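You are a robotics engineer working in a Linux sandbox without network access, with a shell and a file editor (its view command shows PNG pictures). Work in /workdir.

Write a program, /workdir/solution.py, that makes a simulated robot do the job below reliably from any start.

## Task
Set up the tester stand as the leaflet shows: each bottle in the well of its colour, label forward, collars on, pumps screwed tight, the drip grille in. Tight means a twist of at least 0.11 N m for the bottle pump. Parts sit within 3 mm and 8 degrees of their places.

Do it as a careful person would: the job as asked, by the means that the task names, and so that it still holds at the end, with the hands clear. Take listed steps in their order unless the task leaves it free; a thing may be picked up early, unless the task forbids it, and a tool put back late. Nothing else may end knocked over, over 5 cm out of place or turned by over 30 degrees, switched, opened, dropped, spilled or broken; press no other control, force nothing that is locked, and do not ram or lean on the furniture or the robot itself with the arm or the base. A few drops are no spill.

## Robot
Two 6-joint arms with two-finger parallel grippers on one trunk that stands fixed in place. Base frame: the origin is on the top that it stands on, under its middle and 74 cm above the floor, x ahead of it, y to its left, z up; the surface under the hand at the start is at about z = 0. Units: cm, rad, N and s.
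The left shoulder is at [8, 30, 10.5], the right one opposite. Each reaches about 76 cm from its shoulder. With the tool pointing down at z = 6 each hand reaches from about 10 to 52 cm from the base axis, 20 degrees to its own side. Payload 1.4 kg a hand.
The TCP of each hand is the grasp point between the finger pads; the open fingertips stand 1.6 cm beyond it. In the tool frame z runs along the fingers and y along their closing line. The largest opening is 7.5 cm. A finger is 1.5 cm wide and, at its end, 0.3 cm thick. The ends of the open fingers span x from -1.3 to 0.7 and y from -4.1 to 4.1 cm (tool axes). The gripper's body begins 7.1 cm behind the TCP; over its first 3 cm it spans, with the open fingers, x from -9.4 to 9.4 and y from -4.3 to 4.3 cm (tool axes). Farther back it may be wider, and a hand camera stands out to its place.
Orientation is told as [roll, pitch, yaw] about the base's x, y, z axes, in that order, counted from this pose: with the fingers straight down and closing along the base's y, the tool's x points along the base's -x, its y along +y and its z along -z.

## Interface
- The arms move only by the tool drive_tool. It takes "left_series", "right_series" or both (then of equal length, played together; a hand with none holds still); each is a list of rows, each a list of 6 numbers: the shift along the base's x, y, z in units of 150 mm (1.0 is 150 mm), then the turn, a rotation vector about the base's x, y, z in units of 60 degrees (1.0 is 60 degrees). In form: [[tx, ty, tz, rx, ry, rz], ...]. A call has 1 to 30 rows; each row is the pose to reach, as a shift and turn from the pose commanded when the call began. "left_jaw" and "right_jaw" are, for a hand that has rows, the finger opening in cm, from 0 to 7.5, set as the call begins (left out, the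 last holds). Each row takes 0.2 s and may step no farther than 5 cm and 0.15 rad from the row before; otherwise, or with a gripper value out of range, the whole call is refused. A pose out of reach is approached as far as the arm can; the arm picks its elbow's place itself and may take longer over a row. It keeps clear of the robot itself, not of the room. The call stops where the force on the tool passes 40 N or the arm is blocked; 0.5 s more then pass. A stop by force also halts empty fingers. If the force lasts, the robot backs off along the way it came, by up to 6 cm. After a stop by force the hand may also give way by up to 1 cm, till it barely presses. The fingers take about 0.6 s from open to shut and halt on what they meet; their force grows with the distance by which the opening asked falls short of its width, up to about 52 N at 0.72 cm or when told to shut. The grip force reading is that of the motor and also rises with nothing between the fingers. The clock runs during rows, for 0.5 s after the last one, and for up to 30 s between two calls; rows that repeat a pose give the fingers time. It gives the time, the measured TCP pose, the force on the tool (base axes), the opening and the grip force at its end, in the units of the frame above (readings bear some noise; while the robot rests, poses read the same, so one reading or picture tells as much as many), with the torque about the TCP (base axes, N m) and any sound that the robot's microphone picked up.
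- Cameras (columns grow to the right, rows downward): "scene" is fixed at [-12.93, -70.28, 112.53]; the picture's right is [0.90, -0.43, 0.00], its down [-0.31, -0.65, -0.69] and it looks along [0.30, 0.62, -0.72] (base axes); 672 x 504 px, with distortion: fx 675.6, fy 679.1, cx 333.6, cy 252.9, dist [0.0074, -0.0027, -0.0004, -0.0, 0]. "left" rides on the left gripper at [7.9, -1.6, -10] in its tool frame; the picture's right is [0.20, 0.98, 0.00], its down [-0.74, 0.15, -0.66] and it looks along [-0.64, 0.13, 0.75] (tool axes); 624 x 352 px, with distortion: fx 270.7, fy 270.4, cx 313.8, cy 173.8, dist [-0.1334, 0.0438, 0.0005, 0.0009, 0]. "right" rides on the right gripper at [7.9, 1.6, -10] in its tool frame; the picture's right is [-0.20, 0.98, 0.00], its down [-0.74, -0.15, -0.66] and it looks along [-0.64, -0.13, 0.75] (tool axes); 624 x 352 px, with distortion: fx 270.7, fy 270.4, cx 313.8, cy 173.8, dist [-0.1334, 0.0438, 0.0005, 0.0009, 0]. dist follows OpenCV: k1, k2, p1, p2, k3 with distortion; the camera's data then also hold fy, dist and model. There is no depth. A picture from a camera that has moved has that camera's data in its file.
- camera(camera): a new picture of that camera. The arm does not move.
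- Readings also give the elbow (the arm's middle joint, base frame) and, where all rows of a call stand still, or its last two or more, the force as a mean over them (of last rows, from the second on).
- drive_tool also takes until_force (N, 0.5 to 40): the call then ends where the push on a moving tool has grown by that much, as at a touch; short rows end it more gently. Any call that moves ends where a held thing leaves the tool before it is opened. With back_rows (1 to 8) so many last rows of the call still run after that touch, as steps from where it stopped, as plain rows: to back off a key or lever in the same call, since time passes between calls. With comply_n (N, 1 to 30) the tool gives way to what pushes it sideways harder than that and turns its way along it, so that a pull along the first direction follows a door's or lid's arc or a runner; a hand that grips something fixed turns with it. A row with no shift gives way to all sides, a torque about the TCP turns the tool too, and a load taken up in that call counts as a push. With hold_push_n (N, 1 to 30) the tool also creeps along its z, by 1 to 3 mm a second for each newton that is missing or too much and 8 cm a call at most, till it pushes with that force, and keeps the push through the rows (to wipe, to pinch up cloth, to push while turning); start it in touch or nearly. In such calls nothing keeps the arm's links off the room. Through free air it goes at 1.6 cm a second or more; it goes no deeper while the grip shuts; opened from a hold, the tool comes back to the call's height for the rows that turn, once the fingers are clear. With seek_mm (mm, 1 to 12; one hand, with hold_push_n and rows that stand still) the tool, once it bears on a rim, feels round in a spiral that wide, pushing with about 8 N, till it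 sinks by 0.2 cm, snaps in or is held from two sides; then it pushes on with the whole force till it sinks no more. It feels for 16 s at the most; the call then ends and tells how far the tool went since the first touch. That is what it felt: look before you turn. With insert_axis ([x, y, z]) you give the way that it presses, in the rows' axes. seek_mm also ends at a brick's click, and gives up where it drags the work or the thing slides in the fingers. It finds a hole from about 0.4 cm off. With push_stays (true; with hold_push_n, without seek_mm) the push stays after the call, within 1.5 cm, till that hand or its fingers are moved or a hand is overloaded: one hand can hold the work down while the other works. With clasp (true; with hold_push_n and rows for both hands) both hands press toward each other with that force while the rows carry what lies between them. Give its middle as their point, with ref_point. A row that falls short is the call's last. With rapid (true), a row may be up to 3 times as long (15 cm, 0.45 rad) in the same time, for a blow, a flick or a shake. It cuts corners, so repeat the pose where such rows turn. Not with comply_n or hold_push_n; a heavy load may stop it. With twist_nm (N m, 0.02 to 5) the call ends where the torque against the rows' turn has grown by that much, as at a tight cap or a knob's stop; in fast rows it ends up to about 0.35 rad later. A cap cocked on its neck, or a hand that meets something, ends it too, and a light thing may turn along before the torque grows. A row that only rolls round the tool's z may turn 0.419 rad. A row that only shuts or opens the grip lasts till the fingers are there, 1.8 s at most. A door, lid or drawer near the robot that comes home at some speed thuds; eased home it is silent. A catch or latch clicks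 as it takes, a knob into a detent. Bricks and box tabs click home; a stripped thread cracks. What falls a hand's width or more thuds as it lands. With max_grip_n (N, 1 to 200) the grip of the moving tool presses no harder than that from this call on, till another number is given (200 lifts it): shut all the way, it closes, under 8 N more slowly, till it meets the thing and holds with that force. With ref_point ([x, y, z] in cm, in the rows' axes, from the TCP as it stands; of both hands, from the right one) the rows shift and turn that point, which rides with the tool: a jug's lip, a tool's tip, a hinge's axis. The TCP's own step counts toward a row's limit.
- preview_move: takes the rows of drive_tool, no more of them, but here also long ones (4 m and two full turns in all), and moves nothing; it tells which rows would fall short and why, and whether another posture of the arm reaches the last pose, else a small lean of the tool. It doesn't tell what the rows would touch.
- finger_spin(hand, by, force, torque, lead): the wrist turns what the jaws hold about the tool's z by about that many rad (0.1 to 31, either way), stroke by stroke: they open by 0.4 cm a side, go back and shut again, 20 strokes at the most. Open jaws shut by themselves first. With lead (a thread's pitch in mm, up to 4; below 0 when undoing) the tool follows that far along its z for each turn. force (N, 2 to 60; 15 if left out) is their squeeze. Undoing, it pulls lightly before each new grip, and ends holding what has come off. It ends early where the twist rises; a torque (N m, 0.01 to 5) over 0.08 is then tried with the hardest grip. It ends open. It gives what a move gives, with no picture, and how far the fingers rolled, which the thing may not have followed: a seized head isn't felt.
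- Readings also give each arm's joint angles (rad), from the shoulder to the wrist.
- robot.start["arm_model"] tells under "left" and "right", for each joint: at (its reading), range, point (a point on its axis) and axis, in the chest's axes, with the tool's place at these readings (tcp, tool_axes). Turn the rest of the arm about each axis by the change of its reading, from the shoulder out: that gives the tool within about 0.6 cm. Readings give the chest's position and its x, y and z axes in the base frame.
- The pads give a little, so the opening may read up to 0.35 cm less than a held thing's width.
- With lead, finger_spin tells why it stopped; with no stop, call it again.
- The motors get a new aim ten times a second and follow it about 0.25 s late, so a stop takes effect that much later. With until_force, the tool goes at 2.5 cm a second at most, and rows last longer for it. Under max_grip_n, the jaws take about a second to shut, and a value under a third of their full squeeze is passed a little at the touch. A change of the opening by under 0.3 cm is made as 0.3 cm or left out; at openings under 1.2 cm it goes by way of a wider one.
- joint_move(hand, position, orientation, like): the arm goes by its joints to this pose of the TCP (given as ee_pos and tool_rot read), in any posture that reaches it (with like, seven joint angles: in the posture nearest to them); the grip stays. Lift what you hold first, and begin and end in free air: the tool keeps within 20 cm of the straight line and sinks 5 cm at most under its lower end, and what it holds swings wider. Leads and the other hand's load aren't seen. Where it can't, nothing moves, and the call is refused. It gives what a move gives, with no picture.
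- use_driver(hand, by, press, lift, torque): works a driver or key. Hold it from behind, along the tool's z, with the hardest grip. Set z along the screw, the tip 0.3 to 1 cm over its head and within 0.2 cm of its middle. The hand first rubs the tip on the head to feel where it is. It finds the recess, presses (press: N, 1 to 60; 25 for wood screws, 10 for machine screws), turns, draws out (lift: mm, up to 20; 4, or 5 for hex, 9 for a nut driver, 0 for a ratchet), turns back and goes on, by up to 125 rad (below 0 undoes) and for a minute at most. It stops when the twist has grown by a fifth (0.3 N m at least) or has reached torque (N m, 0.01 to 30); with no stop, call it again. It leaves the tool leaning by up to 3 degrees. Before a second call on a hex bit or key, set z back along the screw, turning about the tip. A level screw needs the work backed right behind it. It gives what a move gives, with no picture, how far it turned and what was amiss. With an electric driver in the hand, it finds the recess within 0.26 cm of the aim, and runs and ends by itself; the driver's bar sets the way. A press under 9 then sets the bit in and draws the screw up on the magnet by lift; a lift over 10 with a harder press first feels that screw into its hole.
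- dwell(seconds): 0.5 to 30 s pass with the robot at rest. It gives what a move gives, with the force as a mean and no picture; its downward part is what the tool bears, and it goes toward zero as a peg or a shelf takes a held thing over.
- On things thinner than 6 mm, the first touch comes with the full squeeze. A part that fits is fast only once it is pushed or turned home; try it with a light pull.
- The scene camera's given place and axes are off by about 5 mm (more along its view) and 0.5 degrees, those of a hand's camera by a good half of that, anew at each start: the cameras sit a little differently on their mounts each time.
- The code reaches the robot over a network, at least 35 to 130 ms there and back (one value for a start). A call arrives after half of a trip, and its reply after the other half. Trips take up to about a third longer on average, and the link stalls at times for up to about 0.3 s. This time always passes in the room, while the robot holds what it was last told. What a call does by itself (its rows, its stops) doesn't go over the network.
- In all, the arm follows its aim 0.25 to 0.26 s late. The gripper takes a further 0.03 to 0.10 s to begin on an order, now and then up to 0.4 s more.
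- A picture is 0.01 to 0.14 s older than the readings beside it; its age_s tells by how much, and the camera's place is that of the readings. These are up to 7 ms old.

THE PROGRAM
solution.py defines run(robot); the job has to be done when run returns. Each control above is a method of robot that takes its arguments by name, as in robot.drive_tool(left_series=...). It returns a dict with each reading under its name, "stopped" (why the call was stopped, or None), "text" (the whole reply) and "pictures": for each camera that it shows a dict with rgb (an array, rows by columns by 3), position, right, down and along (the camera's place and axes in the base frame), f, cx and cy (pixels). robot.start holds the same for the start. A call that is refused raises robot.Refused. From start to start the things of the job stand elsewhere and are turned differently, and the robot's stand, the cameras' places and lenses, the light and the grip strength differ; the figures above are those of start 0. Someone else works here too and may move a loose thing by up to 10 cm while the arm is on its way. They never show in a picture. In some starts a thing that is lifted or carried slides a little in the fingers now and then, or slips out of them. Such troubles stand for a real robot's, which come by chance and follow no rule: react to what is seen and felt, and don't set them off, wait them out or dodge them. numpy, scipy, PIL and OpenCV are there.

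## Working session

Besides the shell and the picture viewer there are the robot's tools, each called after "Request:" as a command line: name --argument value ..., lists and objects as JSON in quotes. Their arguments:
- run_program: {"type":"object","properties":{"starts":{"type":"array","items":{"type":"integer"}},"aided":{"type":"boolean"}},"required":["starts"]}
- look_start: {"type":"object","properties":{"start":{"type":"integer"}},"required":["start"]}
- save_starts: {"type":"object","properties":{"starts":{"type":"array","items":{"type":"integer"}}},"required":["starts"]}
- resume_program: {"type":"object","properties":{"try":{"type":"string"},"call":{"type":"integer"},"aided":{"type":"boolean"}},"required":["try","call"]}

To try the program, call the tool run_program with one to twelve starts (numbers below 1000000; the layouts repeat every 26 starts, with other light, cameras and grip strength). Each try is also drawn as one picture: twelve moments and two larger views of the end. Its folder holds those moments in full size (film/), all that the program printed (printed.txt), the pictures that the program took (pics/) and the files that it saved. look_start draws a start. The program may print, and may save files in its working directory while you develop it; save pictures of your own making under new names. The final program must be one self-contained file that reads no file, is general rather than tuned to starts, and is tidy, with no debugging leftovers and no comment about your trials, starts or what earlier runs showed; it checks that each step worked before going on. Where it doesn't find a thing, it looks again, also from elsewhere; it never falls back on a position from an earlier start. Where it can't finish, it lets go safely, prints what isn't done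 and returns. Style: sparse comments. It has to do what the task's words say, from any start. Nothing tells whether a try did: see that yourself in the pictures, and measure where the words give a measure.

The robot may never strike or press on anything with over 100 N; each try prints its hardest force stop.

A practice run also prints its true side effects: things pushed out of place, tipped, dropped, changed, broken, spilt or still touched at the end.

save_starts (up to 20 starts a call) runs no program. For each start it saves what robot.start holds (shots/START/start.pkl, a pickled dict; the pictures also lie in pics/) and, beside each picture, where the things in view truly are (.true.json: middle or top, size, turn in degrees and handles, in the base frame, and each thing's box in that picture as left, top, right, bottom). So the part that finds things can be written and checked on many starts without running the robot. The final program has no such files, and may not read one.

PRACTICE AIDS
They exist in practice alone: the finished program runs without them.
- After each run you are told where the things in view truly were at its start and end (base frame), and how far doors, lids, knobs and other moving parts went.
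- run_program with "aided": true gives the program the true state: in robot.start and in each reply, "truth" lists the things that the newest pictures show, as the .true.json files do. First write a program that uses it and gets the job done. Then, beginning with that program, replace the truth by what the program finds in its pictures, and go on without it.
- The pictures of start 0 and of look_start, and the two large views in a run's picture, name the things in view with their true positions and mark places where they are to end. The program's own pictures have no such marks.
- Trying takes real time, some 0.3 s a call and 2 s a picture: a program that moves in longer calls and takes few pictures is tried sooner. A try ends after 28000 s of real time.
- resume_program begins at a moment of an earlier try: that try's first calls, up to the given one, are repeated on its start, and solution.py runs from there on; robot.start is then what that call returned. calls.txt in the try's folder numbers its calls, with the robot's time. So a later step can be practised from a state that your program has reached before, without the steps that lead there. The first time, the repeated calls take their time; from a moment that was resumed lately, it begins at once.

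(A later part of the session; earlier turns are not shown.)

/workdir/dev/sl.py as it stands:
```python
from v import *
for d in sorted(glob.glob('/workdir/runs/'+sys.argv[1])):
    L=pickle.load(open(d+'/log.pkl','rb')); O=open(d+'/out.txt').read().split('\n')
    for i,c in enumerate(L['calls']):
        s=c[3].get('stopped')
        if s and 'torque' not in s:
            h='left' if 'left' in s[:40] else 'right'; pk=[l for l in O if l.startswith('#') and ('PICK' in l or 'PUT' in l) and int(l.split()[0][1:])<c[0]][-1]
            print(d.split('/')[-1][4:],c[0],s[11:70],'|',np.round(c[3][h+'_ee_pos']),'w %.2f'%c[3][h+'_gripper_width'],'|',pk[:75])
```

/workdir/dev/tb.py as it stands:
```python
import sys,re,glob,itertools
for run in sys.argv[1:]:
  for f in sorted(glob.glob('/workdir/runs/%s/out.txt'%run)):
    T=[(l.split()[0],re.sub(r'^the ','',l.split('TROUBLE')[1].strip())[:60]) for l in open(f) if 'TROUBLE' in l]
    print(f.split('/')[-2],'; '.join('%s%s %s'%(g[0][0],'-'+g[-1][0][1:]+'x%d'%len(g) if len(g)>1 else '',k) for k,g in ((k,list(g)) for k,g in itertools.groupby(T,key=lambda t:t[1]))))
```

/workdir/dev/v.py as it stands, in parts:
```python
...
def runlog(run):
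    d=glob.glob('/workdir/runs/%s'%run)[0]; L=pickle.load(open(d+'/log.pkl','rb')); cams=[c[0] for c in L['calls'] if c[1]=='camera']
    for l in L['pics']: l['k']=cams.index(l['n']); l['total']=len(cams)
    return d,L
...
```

```bash
cd /workdir/dev; cat p5.py; grep -n "" ../runs/019_start10/out.txt | sed -n 60,100p | cut -c1-170
```

```text
# ---------------------------------------------------------------- spotting things in a picture

AREA = np.array([(-35, -95), (90, 95)])


def fit_thing(thing, picture, starts, spread, reach, covers=None, prior=None):
    """The best fit from several starts; reach is how far off, in cm, the nearest start may be."""
    def fit(start, pixels):
        return Fit(thing.draw, start, [picture], spread, pixels, start if prior is None else prior, covers)

    def merit(fit):
        return fit.support * math.sqrt(fit.quality) * thing.odds(fit.pose) - 0.5 * fit.strain ** 2

    first = float(np.clip(round(reach * picture.scale(starts[0][:3, 3])), 2, min(24, thing.FINEST)))
    rough = [r for r in (first, round(first / 2), round(first / 4)) if r > 3] + [min(first, 3)]
    best = max((fit(start, rough) for start in starts), key=merit)
    if prior is None and best.quality > 0.25:
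        best = max([best] + [fit(other, rough[-3:]) for other in thing.variants(best.pose)], key=merit)
    best = fit(best.pose, (2, 2))
    if isinstance(thing, Grille):
        shift = count_slots(picture, best.pose, covers) or 0
        best.pose = best.pose @ pose(shift * (prior is None or abs(shift) < 3) * EX)
    return best


def blobs(picture, paint, free, z, areas):
    """Patches of a paint whose size would be within areas (square cm) at the height z: their middle pixels."""
    mask = ((picture.mask(paint) > 0.5) & free).astype(np.uint8)
    found = []
    for contour in cv2.findContours(cv2.morphologyEx(mask, cv2.MORPH_CLOSE, np.ones((3, 3))), cv2.RETR_EXTERNAL, cv2.CHAIN_APPROX_SIMPLE)[0]:
        moments = cv2.moments(cv2.convexHull(contour))
        if moments["m00"] >= 6:
            uv = np.array([moments["m10"], moments["m01"]]) / moments["m00"]
            area = moments["m00"] / picture.scale(picture.on_level(uv, z)[0]) ** 2
            if areas[0] < area < areas[1]:
                found.append((area, uv))
    return [uv for _, uv in sorted(found, key=lambda item: -item[0])]


def guess_stands(picture):
    """The stand's likeliest places, by its purple top and its row of tags."""
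    xs, ys, offsets = np.arange(-5, 80, 0.5), np.arange(-70, 70, 0.5), np.arange(-19, 19.1, 0.5)
    uv = picture.project(grid(xs, ys, [Stand.TOP])).reshape(len(xs), len(ys), 2)
    purple, tags = sample(picture.mask("purple"), uv), sample(picture.mask("tag"), uv)
    top = np.where(picture.shows(uv), np.maximum(purple, tags) - 0.4, 0).astype(np.float32)
    found = []
    for yaw in np.arange(-177, 0, 3) * DEG:
        x, y = (grid(offsets, offsets) @ rot(EZ * yaw)[:2, :2]).T.reshape(2, len(offsets), -1)
        inside = (np.abs(x) < Stand.LENGTH) & (np.abs(y) < Stand.DEPTH)
        tag = inside & (np.abs(x % 8.2 - 4.1) < 2.3) & (np.abs(y - Stand.TAGS[0, 1]) < 0.5)
        score = cv2.filter2D(top, -1, 1.0 * inside) + cv2.filter2D(tags, -1, 6.0 * tag - 0.7 * inside)
        i, j = np.unravel_index(score.argmax(), score.shape)
        found.append((score[i, j], flat(xs[i], ys[j], yaw)))
    return [place for _, place in sorted(found, key=lambda item: -item[0])[:3]]


def guess_bottles(picture, free, colour, floors):
    """Patches of the colour, each as a bottle that stands and as one that lies or leans."""
    turn, slope, level = grid(np.arange(24) * PI / 12, np.array([-15, 0, 15, 35, 55]) * DEG, [0, Stand.TOP]).T
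    axes = rot(np.outer(turn, EZ)) @ rot(np.outer(PI / 2 - slope, EX))
    inner = np.r_[grid([-1.6, 1.6], [-1.2, 1.2], [0.4, 2, 5, 8.3]), grid([0], [0], [9.5, 10.2, 11, 11])]
    paint = cv2.morphologyEx(picture.mask("any " + colour), cv2.MORPH_CLOSE, np.ones((5, 5)))
    for uv in blobs(picture, colour, free, 5.5, (4, 90)):
        yield [flat(*picture.on_level(uv, z)[0, :2], yaw) for z in (5, 3, 7.5) for yaw in np.arange(3) * PI / 3], Bottle.SPREAD
        middles = picture.on_level(np.tile(uv, (len(turn), 1)), 2 + 4 * np.abs(np.sin(slope)) + level)
        places = pose(middles, axes) @ pose(-4.8 * EZ)
        scores = sample(paint, picture.project(carry(places, inner))).mean(1) - 0.15 * np.abs(slope) - 0.02 * level
        yield [places[k] @ flat(0, 0, yaw) for k in np.argsort(-scores)[:7] for yaw in (0, PI / 2)], (2, 2, 1.2, 0.2, 0.2, 0.2)


def guess_collars(picture, free, colour, floors):
    for uv in blobs(picture, "yellow", free, 0.5, (0.6, 30)):
        yield [pose(spot + shift - 0.6 * EZ) for spot in floors(picture, uv, 0.6)
               for shift in np.r_[[0 * EX], circle(1.3, 0, 4)]], Collar.SPREAD


def pump_attitudes(turns, slopes, rolls):
    """A pump's axes when its tube points that way and rises by slope, its spout rolled from straight down."""
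    turn, slope, roll = grid(turns, slopes, rolls).T
    return rot(np.outer(turn, EZ)) @ rot(np.outer(-PI / 2 - slope, EY)) @ rot(np.outer(roll + PI, EZ))


def from_above(picture, step, z):
    """A grid over the table, and its pixels."""
    xs, ys = (np.arange(*ends, step) for ends in AREA.T)
    return xs, ys, picture.project(grid(xs, ys, [z])).reshape(len(xs), len(ys), 2)


def guess_pumps(picture, free, colour, floors):
    """Black lumps of a pump head's size, each with the attitudes that best explain a white tube."""
    xs, ys, uv = from_above(picture, 0.4, 1.6)
    black = sample(cv2.morphologyEx(picture.mask("black"), cv2.MORPH_CLOSE, np.ones((3, 3))) * free, uv)
    lumps = cv2.GaussianBlur(black, (0, 0), 2.4) - 0.9 * cv2.GaussianBlur(black, (0, 0), 7)
    i, j = np.nonzero((lumps >= cv2.dilate(lumps, np.ones((7, 7)))) & (lumps > 0.2))
    slopes = np.array([3.5, -22, -10, 18, 33]) * DEG
    axes = pump_attitudes(np.arange(72) * 5 * DEG, slopes, [0])
    level, tube = np.arange(len(axes)) % len(slopes) == 0, np.outer(np.linspace(2.6, 8.8, 12), -EZ)
    white = cv2.dilate(picture.mask("white"), np.ones((3, 3))) * free
    for k in np.argsort(-lumps[i, j])[:14]:
        starts = []
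        for middle in floors(picture, uv[i[k], j[k]], 1.6):
            across = axes_from(middle - picture.pose[:3, 3], EX + 0.3 * EY)
            middles = middle + np.r_[[0 * EX], circle(0.5, 0, 6), circle(1, 0, 8)] @ across.T
            scores = sample(white, picture.project(carry(pose(middles[:, None], axes), tube))).mean(-1)
            scores -= 0.12 * norm(middles - middle)[:, None]
            if scores.max() > 0.2 or lumps[i[k], j[k]] > 0.4:
                best = [np.unravel_index((scores - 9 * skip).argmax(), scores.shape) for skip in (~level, level)]
                starts += [pose(middles[m], axes[n]) @ flat(0, 0, roll, -2.0) for m, n in best for roll in (-1.35, 1.35)]
        if starts:
            yield starts, Pump.SPREAD


def slot_contrast(picture, places, slots, rows):
    """For each place, slot and group of rows, how much darker the slot is than the bars beside it; nan out of view."""
    uv = picture.project(carry(places, grid(np.r_[slots - 0.5, slots[-1] + 0.5, slots], np.ravel(rows), [Grille.TOP])))
    shade = np.where(picture.shows(uv), sample(picture.mask("shade"), uv), np.nan)
    bars, gaps = np.split(shade.reshape(len(places), -1, *np.shape(rows)).mean(3), [len(slots) + 1], 1)
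    return gaps - np.maximum(bars[:, 1:], bars[:, :-1])


def best_run(gains, reach):
    """The row of gains, and the shift along it, at which a grille's slots gain most."""
    sums = np.lib.stride_tricks.sliding_window_view(np.nan_to_num(gains), len(Grille.SLOTS), axis=1).sum(2)
    row, shift = np.unravel_index((sums - 0.003 * np.abs(np.arange(-reach, reach + 1))).argmax(), sums.shape)
    return row, shift - reach


def strip_contrast(picture, place, slots):
    """For each slot, how much the bars on both sides of it differ in tone from the ground beside the grille."""
    bars = np.r_[slots - 0.5, slots[-1] + 0.5]
    uv = picture.project(carry(place, grid(bars, np.r_[-3.4:-2.7:0.3, -0.8:0.9:0.8, 2.8:3.5:0.3], [Grille.TOP])))
    tones = np.where(picture.shows(uv)[:, None], np.log(sample(picture.rgb, uv) + 0.05), np.nan).reshape(len(bars), 3, 3, 3).mean(2)
    apart = np.fmin(norm(tones[:, 1] - tones[:, 0]), norm(tones[:, 1] - tones[:, 2]))
    return np.minimum(apart[1:], apart[:-1])


def count_slots(picture, place, covers):
    """How many slots farther on the grille truly lies, or None where neither of its ends is plain to see."""
    slots, eye = np.arange(-36.0, 37), point(inv(place), picture.pose[:3, 3])
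    contrast, apart = slot_contrast(picture, place[None], slots, [np.linspace(-1, 1, 7)])[0, :, 0], strip_contrast(picture, place, slots)
    covered = covers.block(picture.pose[:3, 3], carry(place, grid(slots, [0], [Grille.TOP])))
    contrast[covered] = apart[covered] = np.nan
    shares = np.clip(contrast / ndimage.maximum_filter1d(np.maximum(np.nan_to_num(contrast), 0.08), 5), 0, 1)
    beyond = (slots * (slots - eye[0]) > 0) * np.nan_to_num(apart)
    shares = np.maximum(shares, np.where(np.abs(slots) < 17, beyond / np.maximum(ndimage.maximum_filter1d(beyond, 5), 0.7), 0))
    shift = best_run(np.minimum(shares[None, 3:-3], 0.7) - 0.35, 20)[1]
    for side in (-1, 1):
        last = 36 + shift + 13 * side
        inner, outer = last - side * np.arange(3), last + side * np.arange(1, 3)
        pitch = norm(np.diff(picture.project(carry(place, grid(slots[last] + (-0.5, 0.5), [0], [Grille.TOP]))), axis=0))
        striped = contrast[inner].min() > 0.13 and contrast[outer].max() < 0.25 * contrast[inner].min() and not beyond[outer].min() > 0.5
        toned = beyond[inner].min() > 0.4 and apart[outer].max() < 0.4 * beyond[inner].min() and contrast[outer].max() < 0.08
        if (striped and pitch > 3.8) or (toned and pitch > 2.8):
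            return shift
    return None


def align_grille(picture, place, sideways=0.3, turn=0.025, lengthwise=0, depth=1.2):
    """The place near a guess at which a grille's slots match the picture best."""
    phases, slots = np.arange(-0.4, 0.5, 0.2), np.arange(-13.0 - lengthwise, 14 + lengthwise)

    def best(steps, rows):
        places = place @ pose(steps[:, :3] + Grille.TOP * EZ, rot(steps[:, 3:])) @ pose(-Grille.TOP * EZ)
        gains = np.sqrt(np.clip(slot_contrast(picture, places, slots, rows), 0, 0.5)).mean(2) - 0.2
        k, shift = best_run(gains - 0.004 * norm(steps * (1, 1, 1, 15, 15, 15))[:, None], lengthwise)
        return places[k] @ pose(shift * EX)

    def in_plane(side, angle):
        return grid(phases, np.arange(-side, side + 0.01, 0.15 + 0.15 * (side > 0.5)), [0], [0], [0], np.linspace(-angle, angle, 7))

    place = best(in_plane(sideways, turn), [[-1.3], [0], [1.3]])
    toward = unit(point(inv(place), picture.pose[:3, 3]) * (0, 1, 1) - Grille.TOP * EZ)
    along, nearer, pitch = grid(phases, np.arange(-depth, depth + 0.01, 0.15), np.arange(-0.047 * depth, 0.05 * depth, 0.007)).T
    place = best(np.c_[np.outer(along, EX) + np.outer(nearer, toward), np.outer(pitch, np.cross(EX, toward))], [[-0.5, 0.5]])
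    return best(in_plane(0.3, 0.025), [[-1.3], [0], [1.3]])


def guess_grilles(picture, free, colour, floors):
    """Stretches that are striped at the pitch of a grille's slots, each as a grille that lies level and as one that may not."""
    offsets, turns = grid(*[np.arange(-11.5, 12) / 4] * 2), np.arange(36) * PI / 36
    waves = (np.exp(2j * PI * offsets @ [np.cos(turns), np.sin(turns)]) * (norm(offsets) < 3)[:, None]).astype(np.complex64)
    found = []
    for level in (0.0, Stand.TOP - 0.3):
        xs, ys, uv = from_above(picture, 0.25, level + Grille.TOP)
        shade, valid = sample(picture.mask("shade"), uv), sample(free.astype(np.float32), uv) > 0.99
        ripple = np.clip(shade - cv2.GaussianBlur(shade, (0, 0), 2), -0.12, 0.12) * cv2.erode(valid.astype(np.uint8), np.ones((5, 5)))
        windows = np.lib.stride_tricks.sliding_window_view(ripple, (24, 24))[::6, ::6]
        i, j = np.nonzero(valid[12::6, 12::6][:windows.shape[0], :windows.shape[1]])
        strength = np.abs(windows[i, j].reshape(-1, 576) @ waves)
        found += [(strength[k].max(), flat(xs[6 * i[k] + 12], ys[6 * j[k] + 12], turns[strength[k].argmax()], level))
                  for k in (np.argsort(-strength.max(1))[:30] if len(i) else ()) if strength[k].max() > 2.5]
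    taken = []
    for _, place in sorted(found, key=lambda item: -item[0]):
        middle = point(place, Grille.TOP * EZ)
        fitting = any(abs(spot[2] - middle[2]) < 1 for spot in floors(picture, picture.project(middle), Grille.TOP))
        if fitting and len(taken) < 3 and all(norm(middle - other) > 14 or middle[2] != other[2] for other in taken):
            taken.append(middle)
            place = align_grille(picture, place, 1.8, 0.1, 15)
            yield [place], Grille.SPREAD
            if len(taken) == 1 and picture.scale(middle) > 7:
                yield [align_grille(picture, place, 0.6, 0.05, 4, 3.3)], (0.4, 0.4, 0.6, 0.15, 0.15, 0.05)


GUESSES = {Bottle: guess_bottles, Collar: guess_collars, Pump: guess_pumps, Grille: guess_grilles}


def label_evidence(picture, bottle, covers):
    """Above 0 where the picture shows the label on the side where it should be, below 0 on the other side."""
    evidence = 0.0
    for side in (-1, 1):
        marks = carry(bottle.pose, grid(np.linspace(-1.3, 1.3, 5), [1.8 * side], np.linspace(4.2, 7.7, 6)))
        facing = side * bottle.pose[:3, 1] @ unit(picture.pose[:3, 3] - marks.mean(0))
        uv = picture.project(marks)
        top = picture.project(carry(bottle.pose, grid([-1.4, 0, 1.4], [1.6 * side], [8.7])))
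        seen = picture.shows(uv) & ~covers.block(picture.pose[:3, 3], marks)
        if facing > 0.2 and seen.mean() > 0.6 and picture.shows(top).any():
            hue = (PAINTS[bottle.colour][0]) * DEG
            angle, saturation = picture.chroma
            tint = (saturation * np.cos(angle * DEG - hue)).astype(np.float32)
            share = np.median(sample(tint, uv[seen])) / max(sample(tint, top[picture.shows(top)]).max(), 0.1)
            evidence += side * np.clip(share - 0.42, -0.3, 0.3) * min(facing, 0.6) * min(picture.scale(marks[0]), 12)
    return evidence


def spout_turn(picture, place, others):
    """By how much the spout points otherwise than thought, going by where it stands out black from the head."""
    edges, turns = Edges(picture, inv(picture.pose) @ place), np.arange(-90, 90) * 2 * DEG
    uv = edges.pixels(carry(hinge(2, turns), grid(np.linspace(1.5, 2.8, 6), [-0.3, 0, 0.3], [3.45, 4.0]))).reshape(-1, 2)
    mask = picture.hidden.copy()
    picture.hide(carry(place, np.r_[Pump.HEAD, Pump.CAP]), 2, mask)
    for other in others:
        picture.hide(carry(other.pose, np.r_[Pump.SPOUT, Pump.HEAD, Pump.CAP]), 3, mask)
    scores = ((sample(picture.mask("black"), uv) - 0.5) * (sample(mask, uv, 1.0) < 0.01)).reshape(len(turns), -1).mean(1)
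    near = np.abs(turns) < 0.35
    if scores[near].max() < -0.05 or (scores[near].max() < 0.5 * scores.max() and scores[len(turns) // 2] < -0.1):
        near = np.abs(wrap(turns - turns[scores.argmax()])) < 0.35
    weights = np.maximum(scores - 0.6 * scores[near].max(), 0) * near
    return float(np.angle(weights @ np.exp(1j * turns))) if scores[near].max() > 0.2 or not near[len(turns) // 2] else 0.0
60:#284   hover (-0.06 -0.08 -0.09|-0.2 0.0 0.3)  err (-0.00 0.00 0.00|0.0 0.0 -0.0)
61:#286   sink 0.2 True (-0.21 0.17 0.37|0.5 0.3 0.4) [0.3, -1.3, -0.9]
62:#287   sink -0.3 True (0.01 0.10 -0.08|0.5 0.1 -0.4) [0.6, 0.4, 0.5]
63:#290   SEAT blue bottle True (0.15 0.05 -0.02|-0.0 -0.2 -0.6)
64:#290 PICK orange bottle left cost 4.6 lean 27 open 6.0 FINAL [50. 53. -1.] t 454
65:#299   load True q 0.81 (-0.54 0.05 -0.09|0.1 1.5 -0.1)
66:#299   held w 3.57 q 0.81 (-0.28 -0.04 0.03|0.1 -1.5 -0.1)
67:#299 PUT orange bottle left cost 0.3 lean 29 open 6.0 FINAL t 466
68:#302   load True q 0.57 (1.02 -0.04 -0.73|-0.3 -9.7 -0.1)
69:the orange bottle has slid in the fingers
70:#302 TROUBLE the orange bottle has slid in the fingers 
71:#302 PUT orange bottle left cost 0.4 lean 19 open 6.0 FINAL t 474
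72:#306   hover (0.03 -0.07 0.26|0.2 -0.4 -0.0) S err (-0.09 -0.08 -0.05|0.2 -0.2 0.0)
73:#308   sink 0.2 False (-0.07 -0.13 1.78|0.5 -0.3 0.7) [-1.2, 0.1, 11.8]
74:#312   hover (-0.05 0.07 0.05|0.2 -0.3 0.5) S err (-0.02 0.03 -0.10|0.0 -0.2 -0.0)
75:#313   sink 0.2 False (-0.23 -0.04 2.21|0.1 0.2 -0.0) [0.8, -0.3, 7.0]
76:#318   hover (0.07 -0.09 0.06|-0.2 -0.5 0.4) S err (0.03 0.08 -0.10|-0.1 -0.1 -0.1)
77:#320   sink 0.2 True (-0.04 -0.00 0.36|0.2 -0.3 -0.2) [0.3, 0.4, -1.0]
78:#321   sink -0.3 True (-0.04 -0.02 -0.02|0.1 -0.1 -0.1) [-0.3, 1.9, 2.7]
79:#324   SEAT orange bottle True (-0.01 -0.10 -0.02|-1.0 -0.0 1.8)
80:#324 PICK pink bottle right cost 7.9 lean 27 open 6.0 spot [49.  7.] [42.  1. -1.] t 496
81:#327   doubt pink bottle [42.  1. -1.]
82:the pink bottle is not seen where it was
83:#327 TROUBLE the pink bottle is not seen where it was 
84:#331 PICK pink bottle right cost 7.9 lean 36 open 6.0 spot [56. 10.] [43.  1. -0.] t 516
85:the right arm was stopped: stopped in row 4 (right hand): the held thing left the tool; the commanded pose is now the measured one
86:#339 TROUBLE the right arm was stopped: stopped in row 4 (right hand): the held thing left the tool; the commanded pose is  
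87:#339 PUT pink bottle right cost 4.5 lean 36 open 4.4 spot [55.  5.] t 532
88:the right arm was stopped: stopped in row 16 (right hand): the held thing left the tool; the commanded pose is now the measured one
89:#340 TROUBLE the right arm was stopped: stopped in row 16 (right hand): the held thing left the tool; the commanded pose is 
90:#340   doubt pink bottle [ 42. -38.   0.]
91:no bottle can be taken
92:#344 TROUBLE no bottle can be taken 
93:#344   doubt pink bottle [ 48. -33.   2.]
94:no bottle can be taken
95:#348 TROUBLE no bottle can be taken 
96:no bottle can be taken
97:#348 TROUBLE no bottle can be taken 
98:#348   doubt pink bottle [ 48. -33.   2.]
99:no bottle can be taken
100:#350 TROUBLE no bottle can be taken 
```

```bash
cd /workdir/dev; python v.py 019_start10 1.3 121 124 137 142
```

```text
(no output)
```

View /tmp/a.png

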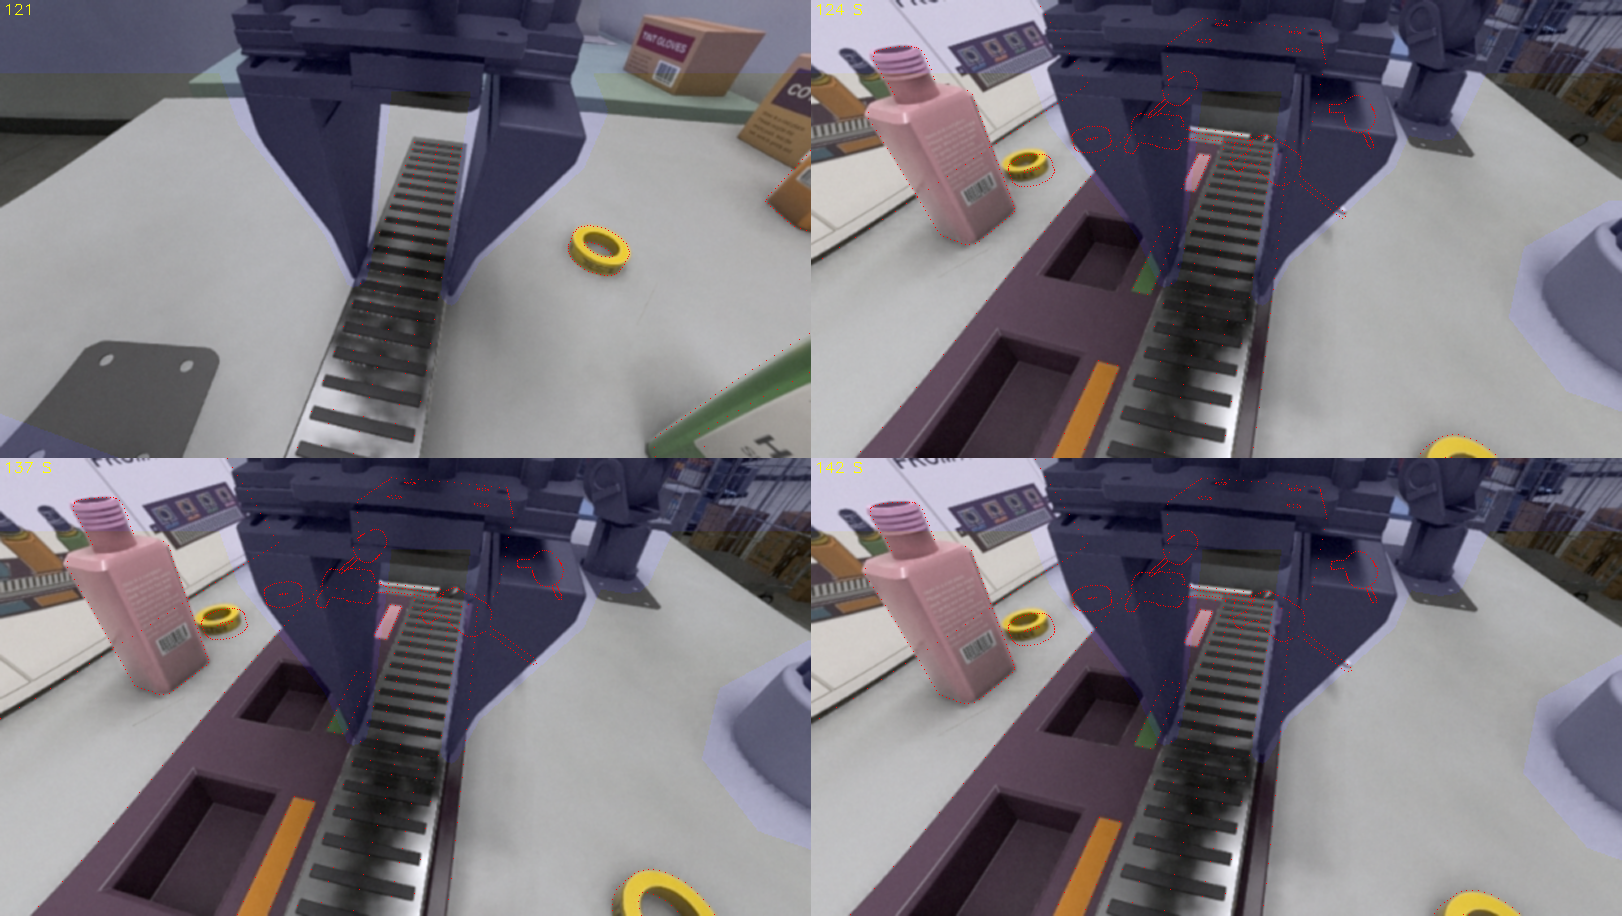

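```bash
cd /workdir/dev; python st.py 019_start10 348; python - <<'E'
from st import *
d,L=runlog('019_start10')
for l in L['pics']:
    if 325<l['n']<352:
        print(l['n'],l['cam'],[(t['centre'],t.get('yaw'),t.get('tilt')) for t in l['truth'] or [] if 'pink' in t['name']],[(T[:3,3].round(1),T[:3,2].round(2),T[:3,1].round(2),s) for k,c,T,s,_,m in l['things'] if c=='pink'])
for c in L['calls']:
    if 331<c[0]<342: print(c[0],c[1],c[2],c[3]['right_ee_pos'],c[3]['right_gripper_width'],c[3].get('stopped'))
E
python v.py 019_start10 1.3 334 336 344 348
```

```text
327 right [([43.0, 0.9, 5.7], 81.0, 0)] [(array([43.6,  1.4, -0.1]), array([-0.02,  0.01,  1.  ]), array([-0.98,  0.18, -0.02]), False)]
329 scene [([43.0, 0.9, 5.7], 81.0, 0)] [(array([43.6,  1.4, -0.1]), array([-0.02,  0.01,  1.  ]), array([-0.98,  0.18, -0.02]), False)]
331 left [([43.0, 0.9, 5.7], 81.0, 0)] [(array([42.9,  1.5, -0.1]), array([-0., -0.,  1.]), array([-0.99,  0.17, -0.  ]), True)]
334 right [([43.0, 0.9, 5.7], 81.0, 0)] [(array([43.6,  1.3, -0. ]), array([-0.02, -0.01,  1.  ]), array([-0.98,  0.19, -0.02]), True)]
336 right [([43.0, 0.9, 5.7], 81.0, 0)] [(array([43.5,  1.4,  0. ]), array([-0.02, -0.01,  1.  ]), array([-0.98,  0.18, -0.02]), True)]
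342 scene [([53.1, -33.1, 2.3], -31.0, 90)] [(array([ 41.6, -37.9,   0. ]), array([0., 0., 1.]), array([-0.,  1.,  0.]), False), (array([ 47.8, -33.2,   1.2]), array([ 1.  , -0.02, -0.03]), array([0.02, 0.99, 0.17]), np.False_)]
344 right [([53.1, -33.1, 2.3], -31.0, 90)] [(array([ 47.7, -32.7,   2.4]), array([ 1.  , -0.02, -0.03]), array([0.02, 1.  , 0.07]), False)]
346 right [([53.1, -33.1, 2.3], -31.0, 90)] [(array([ 47.6, -33. ,   2.1]), array([ 1.  ,  0.01, -0.01]), array([-0.01,  1.  ,  0.02]), False)]
348 right [([53.1, -33.1, 2.3], -31.0, 90)] [(array([ 47.7, -32.7,   2.4]), array([ 1.  , -0.01, -0.02]), array([0.01, 1.  , 0.05]), False)]
350 right [([53.1, -33.1, 2.3], -31.0, 90)] [(array([ 47.6, -33.1,   1.8]), array([1.  , 0.01, 0.02]), array([-0.01,  1.  , -0.  ]), False)]
332 drive_tool {} [23.18, -48.17, 21.54] 5.98 None
333 drive_tool {'right_jaw': 6.0} [42.02, -2.7, 11.35] 5.98 NoneTraceback (most recent call last):
  File "<stdin>", line 7, in <module>
KeyError: 'right_ee_pos'
```

View /tmp/a.png

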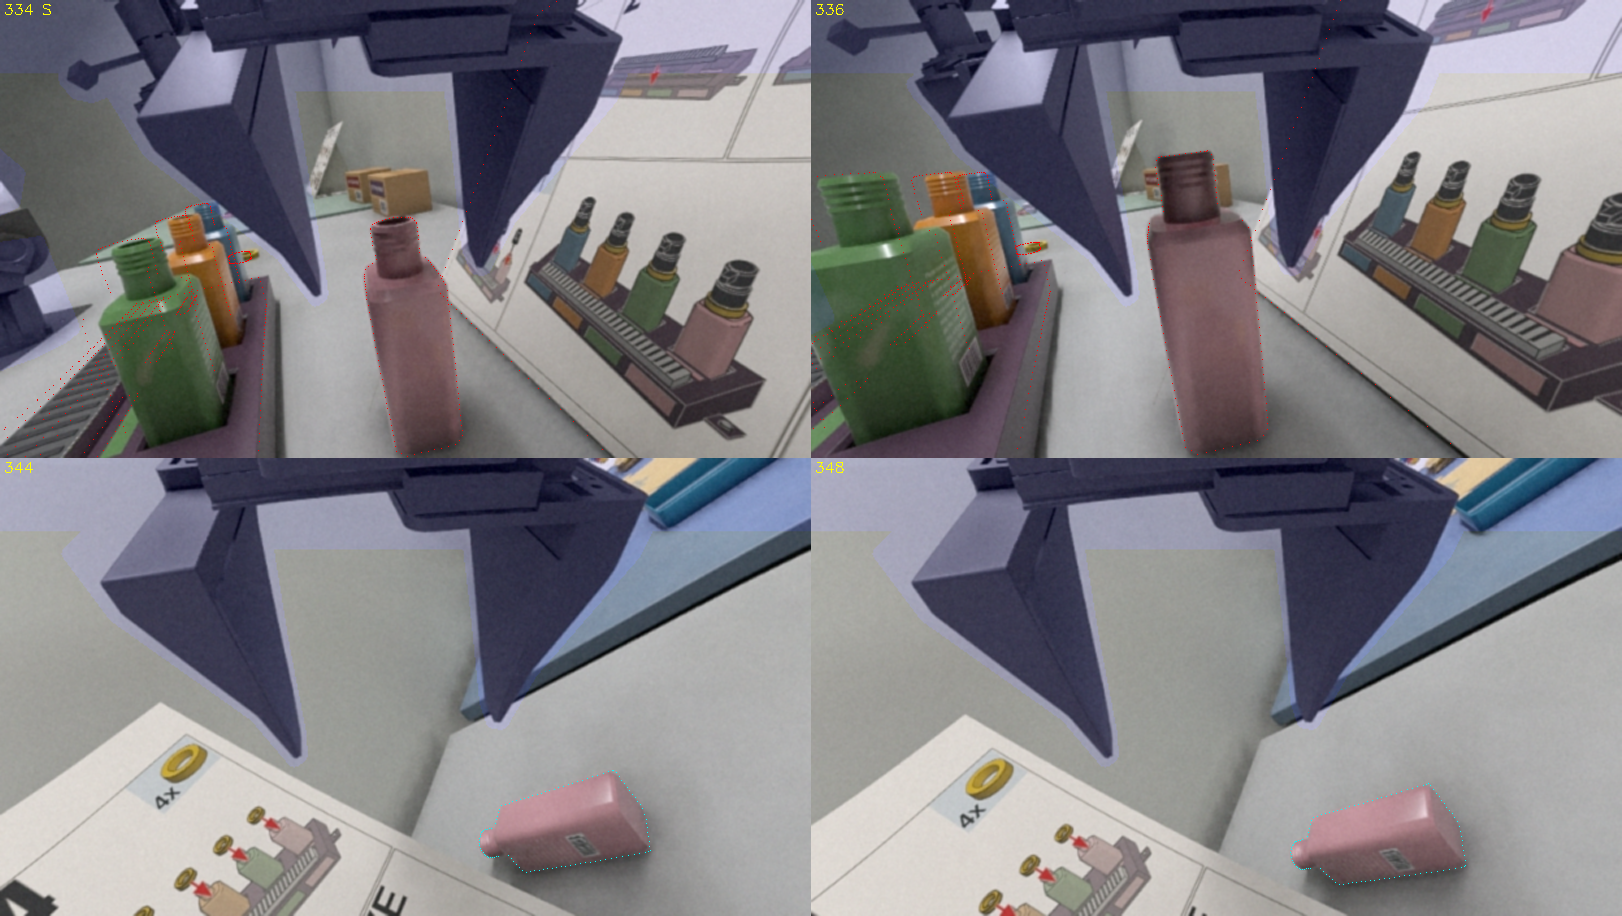

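```bash
cd /workdir/dev; python sl.py '01[89]_*' | cut -c1-190; grep -h "load True\|load False" ../runs/01[89]_*/out.txt | wc -l; python tb.py '019_start3' '019_start8' | cut -c1-2600
```

```text
start0 754 row 4 (left hand): the arm was blocked; the commanded pose  | [36. 26. 15.] w 2.94 | #657 PUT pump left cost 0.2 lean 56 open 5.4 FINAL t 1052
start0 806 row 4 (left hand): the force on the tool passed its limit a | [36. 27. 15.] w 2.94 | #754 PUT pump left cost 0.3 lean 35 open 5.3 FINAL t 1150
start10 339 row 4 (right hand): the held thing left the tool; the comma | [43.  1. 11.] w 2.04 | #331 PICK pink bottle right cost 7.9 lean 36 open 6.0 spot [56. 10.] [43.  
start10 340 row 16 (right hand): the held thing left the tool; the comm | [ 41. -38.  18.] w 0.00 | #339 PUT pink bottle right cost 4.5 lean 36 open 4.4 spot [55.  5.] t 532
start11 138 row 8 (right hand): the held thing left the tool; the comma | [18.  3. 21.] w 0.00 | #137 PUT pink bottle right cost 0.2 lean 26 open 7.0 FINAL t 237
start11 457 row 1 (right hand): the force on the tool passed its limit  | [ 18. -60.   3.] w 4.28 | #451 PUT pump right cost 4.0 lean -89 open 5.4 spot [ 51. -10.] t 692
start12 747 row 2 (left hand): the force on the tool passed its limit a | [ 37. -25.  16.] w 2.99 | #659 PUT pump left cost 0.4 lean 81 open 5.4 FINAL t 1021
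start14 437 row 1 (right hand): the force on the tool passed its limit  | [12. 10.  2.] w 5.08 | #431 PUT pump right cost 4.3 lean 79 open 5.4 spot [-28. -23.] t 679
start14 602 row 1 (right hand): the force on the tool passed its limit  | [  6. -64.   2.] w 4.09 | #596 PUT pump right cost 5.9 lean -87 open 4.1 spot [ 49. -28.] t 944
start2 254 row 7 (right hand): the held thing left the tool; the comma | [ 47. -33.  22.] w 0.00 | #253 PUT collar right cost 0.5 lean 19 open 5.8 FINAL t 380
start3 774 row 3 (left hand): the force on the tool passed its limit a | [ 1. 57.  8.] w 5.39 | #768 PICK pump left cost 4.6 lean 73 open 5.4 FINAL [-1. 56.  2.] t 1379
start3 796 row 5 (left hand): the force on the tool passed its limit a | [ 0. 56.  7.] w 5.39 | #790 PICK pump left cost 7.5 lean 73 open 5.4 FINAL [-2. 56.  2.] t 1426
start3 818 row 3 (left hand): the force on the tool passed its limit a | [ 2. 57.  8.] w 5.39 | #812 PICK pump left cost 9.3 lean 73 open 5.4 FINAL [-1. 56.  2.] t 1478
start3 839 row 4 (left hand): the force on the tool passed its limit a | [ 1. 57.  7.] w 5.39 | #833 PICK pump left cost 12.0 lean 73 open 5.4 FINAL [-2. 56.  2.] t 1522
start3 860 row 5 (left hand): the force on the tool passed its limit a | [ 1. 57.  6.] w 5.39 | #854 PICK pump left cost 13.8 lean 73 open 5.4 FINAL [-1. 56.  2.] t 1571
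start3 886 row 2 (left hand): the force on the tool passed its limit a | [-0. 56.  4.] w 5.39 | #876 PICK pump left cost 15.3 lean 82 open 5.4 FINAL [-1. 56.  2.] t 1621
start3 898 row 5 (left hand): the force on the tool passed its limit a | [ 1. 57.  7.] w 5.39 | #892 PICK pump left cost 16.0 lean 73 open 5.4 FINAL [-1. 56.  2.] t 1653
start3 903 row 4 (left hand): the force on the tool passed its limit a | [ 1. 57.  7.] w 5.39 | #898 PICK pump left cost 18.0 lean 73 open 5.4 FINAL [-1. 56.  2.] t 1673
start3 910 row 22 (left hand): the force on the tool passed its limit  | [ 1. 56.  7.] w 5.39 | #909 PICK pump left cost 20.8 lean 73 open 5.4 FINAL [-1. 56.  1.] t 1695
start3 915 row 5 (left hand): the force on the tool passed its limit a | [ 1. 57.  7.] w 5.39 | #910 PICK pump left cost 22.3 lean 73 open 5.4 FINAL [-1. 56.  1.] t 1709
start8 649 row 8 (right hand): the held thing left the tool; the comma | [ 33. -55.  22.] w 0.00 | #648 PUT pump right cost 12.4 lean -82 open 2.8 spot [ 52. -17.] t 1099
start9 175 row 18 (left hand): the held thing left the tool; the comma | [14. -0. 12.] w 1.07 | #174 PUT green bottle left cost 3.8 lean 28 open 7.0 spot [-16. -21.] t 287
108
019_start3 #120 no grille can be taken; #232 orange bottle is not seen where it was; #243 orange bottle has slid in the fingers; #349-351x2 collar is not seen where it was; #427-429x3 no collar can be taken; #648-698x2 no pump can be taken; #718 pump can't be taken as planned; #774 left arm was stopped: stopped in row 3 (left hand): the forc; #796 left arm was stopped: stopped in row 5 (left hand): the forc; #818 left arm was stopped: stopped in row 3 (left hand): the forc; #839 left arm was stopped: stopped in row 4 (left hand): the forc; #860 left arm was stopped: stopped in row 5 (left hand): the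 forc; #886 left arm was stopped: stopped in row 2 (left hand): the forc; #898 left arm was stopped: stopped in row 5 (left hand): the forc; #903 left arm was stopped: stopped in row 4 (left hand): the forc; #910 left arm was stopped: stopped in row 22 (left hand): the for; #915 left arm was stopped: stopped in row 5 (left hand): the forc; #984 left hand can't turn the pump; #1052-2117x24 no pump can be taken
019_start8 #182-302x5 collar is not seen where it was; #637 no pump can be taken; #640 pump is not seen where it was; #649 right arm was stopped: stopped in row 8 (right hand): the he; #689-917x20 no pump can be taken
```

```bash
cd /workdir/dev; ls ../runs/019_start3 ../runs/019_start3/film | head -40; grep -n "PICK\|PUT\|TROUBLE\|doubt" ../runs/019_start3/out.txt | awk -F'#' '$2+0>590' | cut -c1-130 | head -50; python - <<'E'
from st import *
d,L=runlog('019_start3')
last=None
for l in L['pics']:
    if l['cam']=='scene' or l['n'] in (648,698):
        P=sorted((t['name'][-6:],tuple(np.round(t['centre']))) for t in l['truth'] or [] if 'pump' in t['name'])
        if P!=last: print(l['n'],[(n,*map(int,c)) for n,c in P])
        last=P
E
```

```text
../runs/019_start3:
calls.txt
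film
film.png
log.pkl
out.txt
pics
printed.txt
s0.pkl
solution.py

../runs/019_start3/film:
00_0s.png
01_168s.png
02_414s.png
03_968s.png
04_1344s.png
05_1875s.png
06_2185s.png
07_2781s.png
08_3248s.png
09_3924s.png
10_4247s.png
11_4565s.png
131:#598   doubt pump [ 22. -51.   2.]
132:#598   doubt pump [ 22. -51.   2.]
136:#636   doubt pump [28.  2. 11.]
140:#642   doubt pump [34. -4. 11.]
144:#648   doubt pump [39. -9. 11.]
146:#648 TROUBLE no pump can be taken 
147:#662   doubt pump [40.  6.  1.]
148:#662   doubt pump [42.  8.  1.]
149:#662   doubt pump [20.  1.  1.]
150:#662   doubt pump [ 43. -10.   2.]
154:#686   doubt pump [28.  2. 11.]
158:#692   doubt pump [34. -4. 11.]
162:#698   doubt pump [39. -9. 11.]
164:#698 TROUBLE no pump can be taken 
165:#712 PICK pump left cost 22.4 lean 60 open 2.2 spot [  3. -18.] [42.  7.  2.] t 1248
167:#718 TROUBLE the pump can't be taken as planned 
168:#735 PICK pump left cost 22.0 lean 80 open 2.2 spot [-13. -27.] [42.  7.  1.] t 1305
171:#745 PUT pump left cost 5.6 lean 80 open 3.1 spot [-64.  17.] t 1324
174:#753   doubt pump [-3. 55.  2.]
175:#753   doubt pump [-3. 55.  2.]
176:#755   doubt pump [40.  6.  2.]
177:#768 PICK pump left cost 4.6 lean 73 open 5.4 FINAL [-1. 56.  2.] t 1379
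179:#774 TROUBLE the left arm was stopped: stopped in row 3 (left hand): the force on the tool passed its limit at 45 N (the re 
180:#790 PICK pump left cost 7.5 lean 73 open 5.4 FINAL [-2. 56.  2.] t 1426
182:#796 TROUBLE the left arm was stopped: stopped in row 5 (left hand): the force on the tool passed its limit at 44 N (the re 
183:#812 PICK pump left cost 9.3 lean 73 open 5.4 FINAL [-1. 56.  2.] t 1478
185:#818 TROUBLE the left arm was stopped: stopped in row 3 (left hand): the force on the tool passed its limit at 44 N (the re 
186:#833 PICK pump left cost 12.0 lean 73 open 5.4 FINAL [-2. 56.  2.] t 1522
188:#839 TROUBLE the left arm was stopped: stopped in row 4 (left hand): the force on the tool passed its limit at 48 N (the re 
189:#839   doubt pump [-1. 56.  2.]
190:#854 PICK pump left cost 13.8 lean 73 open 5.4 FINAL [-1. 56.  2.] t 1571
192:#860 TROUBLE the left arm was stopped: stopped in row 5 (left hand): the force on the tool passed its limit at 44 N (the re 
193:#876 PICK pump left cost 15.3 lean 82 open 5.4 FINAL [-1. 56.  2.] t 1621
195:#886 TROUBLE the left arm was stopped: stopped in row 2 (left hand): the force on the tool passed its limit at 43 N (the re 
196:#892 PICK pump left cost 16.0 lean 73 open 5.4 FINAL [-1. 56.  2.] t 1653
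198:#898 TROUBLE the left arm was stopped: stopped in row 5 (left hand): the force on the tool passed its limit at 47 N (the re 
199:#898 PICK pump left cost 18.0 lean 73 open 5.4 FINAL [-1. 56.  2.] t 1673
201:#903 TROUBLE the left arm was stopped: stopped in row 4 (left hand): the force on the tool passed its limit at 45 N (the re 
202:#903   doubt pump [-1. 56.  2.]
203:#909 PICK pump left cost 20.8 lean 73 open 5.4 FINAL [-1. 56.  1.] t 1695
205:#910 TROUBLE the left arm was stopped: stopped in row 22 (left hand): the force on the tool passed its limit at 40 N (the r 
206:#910 PICK pump left cost 22.3 lean 73 open 5.4 FINAL [-1. 56.  1.] t 1709
208:#915 TROUBLE the left arm was stopped: stopped in row 5 (left hand): the force on the tool passed its limit at 44 N (the re 
209:#915 PICK pump left cost 24.6 lean 89 open 5.4 FINAL [-1. 56.  2.] t 1721
211:#924 PUT pump left cost 1.0 lean 89 open 5.4 FINAL t 1739
224:#984 TROUBLE the left hand can't turn the pump 
230:#1032   doubt pump [18.  6.  8.]
232:#1052 TROUBLE no pump can be taken 
233:#1068   doubt pump [ 40. -14.   2.]
237:#1093   doubt pump [28.  2. 11.]
3 [('e pump', 33, -35, 2), ('e pump', 36, -26, 3), ('e pump', 41, 7, 2), ('e pump', 42, 10, 1)]
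6 [('e pump', 36, -26, 3), ('e pump', 41, 7, 2), ('e pump', 42, 10, 1)]
486 [('e pump', 32, -41, 2), ('e pump', 38, -25, 2), ('e pump', 41, 7, 2), ('e pump', 42, 10, 1)]
600 [('e pump', 15, -45, -72), ('e pump', 22, 9, 9), ('e pump', 41, 7, 2), ('e pump', 42, 10, 1)]
755 [('e pump', -17, 88, -72), ('e pump', -3, 56, 2), ('e pump', 15, -45, -72), ('e pump', 22, 9, 9)]
1054 [('e pump', 15, -45, -72), ('e pump', 22, 9, 9), ('e pump', 40, -10, 9)]
```

```bash
cd /workdir/dev; sed -n 88,134p ../runs/019_start3/out.txt | cut -c1-150;  python v.py 019_start3 1.0 486 598 600 735 745 755
```

```text
#427   doubt collar [ 54. -17.  -0.]
no collar can be taken
#429 TROUBLE no collar can be taken 
no collar can be taken
#429 TROUBLE no collar can be taken 
#429 PICK collar right cost 21.5 lean -30 open 4.6 FINAL [ 54. -17.  -1.] t 701
#439   held w 3.44 q 0.92 (-0.03 0.01 0.02|0.0 -0.1 0.2)
#439 PUT collar right cost 0.8 lean -30 open 5.8 FINAL t 719
#463   hover (0.12 -0.03 -0.05|0.0 -0.2 0.1) S err (-0.21 0.00 -0.06|-0.2 -0.2 0.3)
#464   sink 1.6 True (-0.08 0.13 0.88|0.9 -0.8 -0.2) [0.1, -0.6, 0.7]
#465   sink 0.2 True (0.11 -0.07 0.24|0.1 -0.0 0.0) [1.6, 0.2, 2.8]
#468   SEAT collar True (0.11 -0.13 0.15|-4.6 -7.7 -1.8)
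#468 PICK pump right cost 9.0 lean -90 open 5.4 spot [ 31. -31.] [ 31. -34.   1.] t 751
#470   doubt pump [ 33. -26.   2.]
#476   load True q 0.61 (-0.18 0.06 0.05|-2.1 2.2 -3.1)
#476   held w 3.01 q 0.61 (0.06 -0.08 0.14|3.2 -1.5 2.7)
#476 PUT pump right cost 4.2 lean -87 open 5.4 spot [ 29. -27.] t 766
#481   sink -0.8 True (-0.05 -0.05 -0.01|-0.0 -0.0 0.0) [-0.7, 2.0, 7.5]
#484   doubt pump [ 29. -42.   2.]
#484   doubt pump [ 29. -42.   2.]
#488 PICK pump right cost 3.5 lean 73 open 5.4 FINAL [ 30. -42.   2.] t 788
#496   held w 3.01 q 0.76 (0.10 0.02 0.28|-0.9 1.5 -0.3)
#496 PUT pump right cost 0.2 lean 71 open 5.4 FINAL t 807
#500   load True q 0.72 (-0.01 0.00 0.02|-1.4 -0.4 3.5)
#503   hover (-0.12 0.02 -0.39|0.3 0.3 -0.0)  err (0.01 -0.05 0.14|-0.0 -0.0 0.0)
#506   sink 4.8 True (-0.09 0.17 5.09|0.3 0.7 -0.0) [-0.4, -0.2, -0.7]
#513   hover (-0.00 -0.05 -0.01|-0.3 -0.1 0.0)  err (0.19 0.13 -0.09|-0.0 -0.0 -0.0)
#514   sink -0.2 False (0.31 -0.23 0.92|-1.0 -1.6 -0.4) [-1.8, -2.3, 4.8]
#516   hover (-0.01 -0.06 -0.05|-0.2 -0.0 -0.0)  err (0.28 0.09 -0.04|-0.0 -0.0 -0.0)
#517   sink -0.2 True (0.08 -0.06 0.12|-0.6 -1.1 -0.5) [-0.9, -1.6, 3.3]
#520   SEAT pump True (-0.01 0.23 0.07|-1.3 -1.0 -10.4)
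#529   turn r -713 0.15 False wound 146 seen 44 TRUE [22.6, 7.8, 9.8] yaw 48.0 tilt 0
#536   turn r -566 0.15 False wound 294 seen -103 TRUE [21.4, 8.5, 9.7] yaw -101.0 tilt 0
#543   turn r -419 0.15 False wound 443 seen 108 TRUE [22.8, 8.6, 9.6] yaw 110.0 tilt 0
#550   turn r -270 0.15 False wound 510 seen 41 TRUE [22.6, 7.8, 9.5] yaw 42.0 tilt 0
#557   turn r -203 0.15 False wound 658 seen -107 TRUE [21.4, 8.5, 9.4] yaw -107.0 tilt 0
#567   turn r -55 0.15 False wound 712 seen -161 TRUE [21.9, 9.0, 9.3] yaw -162.0 tilt 0
#574   turn r -52 0.25 True wound 724 seen -173 TRUE [22.0, 9.1, 9.3] yaw -172.0 tilt 0
#581   turn r -52 0.25 True wound 726 seen -175 TRUE [22.0, 9.1, 9.3] yaw -174.0 tilt 0
#582 PICK pump right cost 13.0 lean -78 open 5.4 spot [ 36. -32.] [ 35. -25.   1.] t 948
#590   held w 3.01 q 0.87 (-0.05 -0.03 -0.03|-0.1 -0.9 -0.0)
#590 PUT pump right cost 4.1 lean -77 open 5.4 spot [ 31. -38.] t 963
#595   sink -0.8 True (-0.02 -0.07 0.17|-0.3 0.2 0.1) [-0.7, 1.6, 8.6]
#598   doubt pump [ 22. -51.   2.]
#598   doubt pump [ 22. -51.   2.]
#632   SEAT pump None (0.00 0.00 0.00|0.0 0.0 0.0)
#634   SEAT pump None (0.00 0.00 0.00|0.0 0.0 0.0)
```

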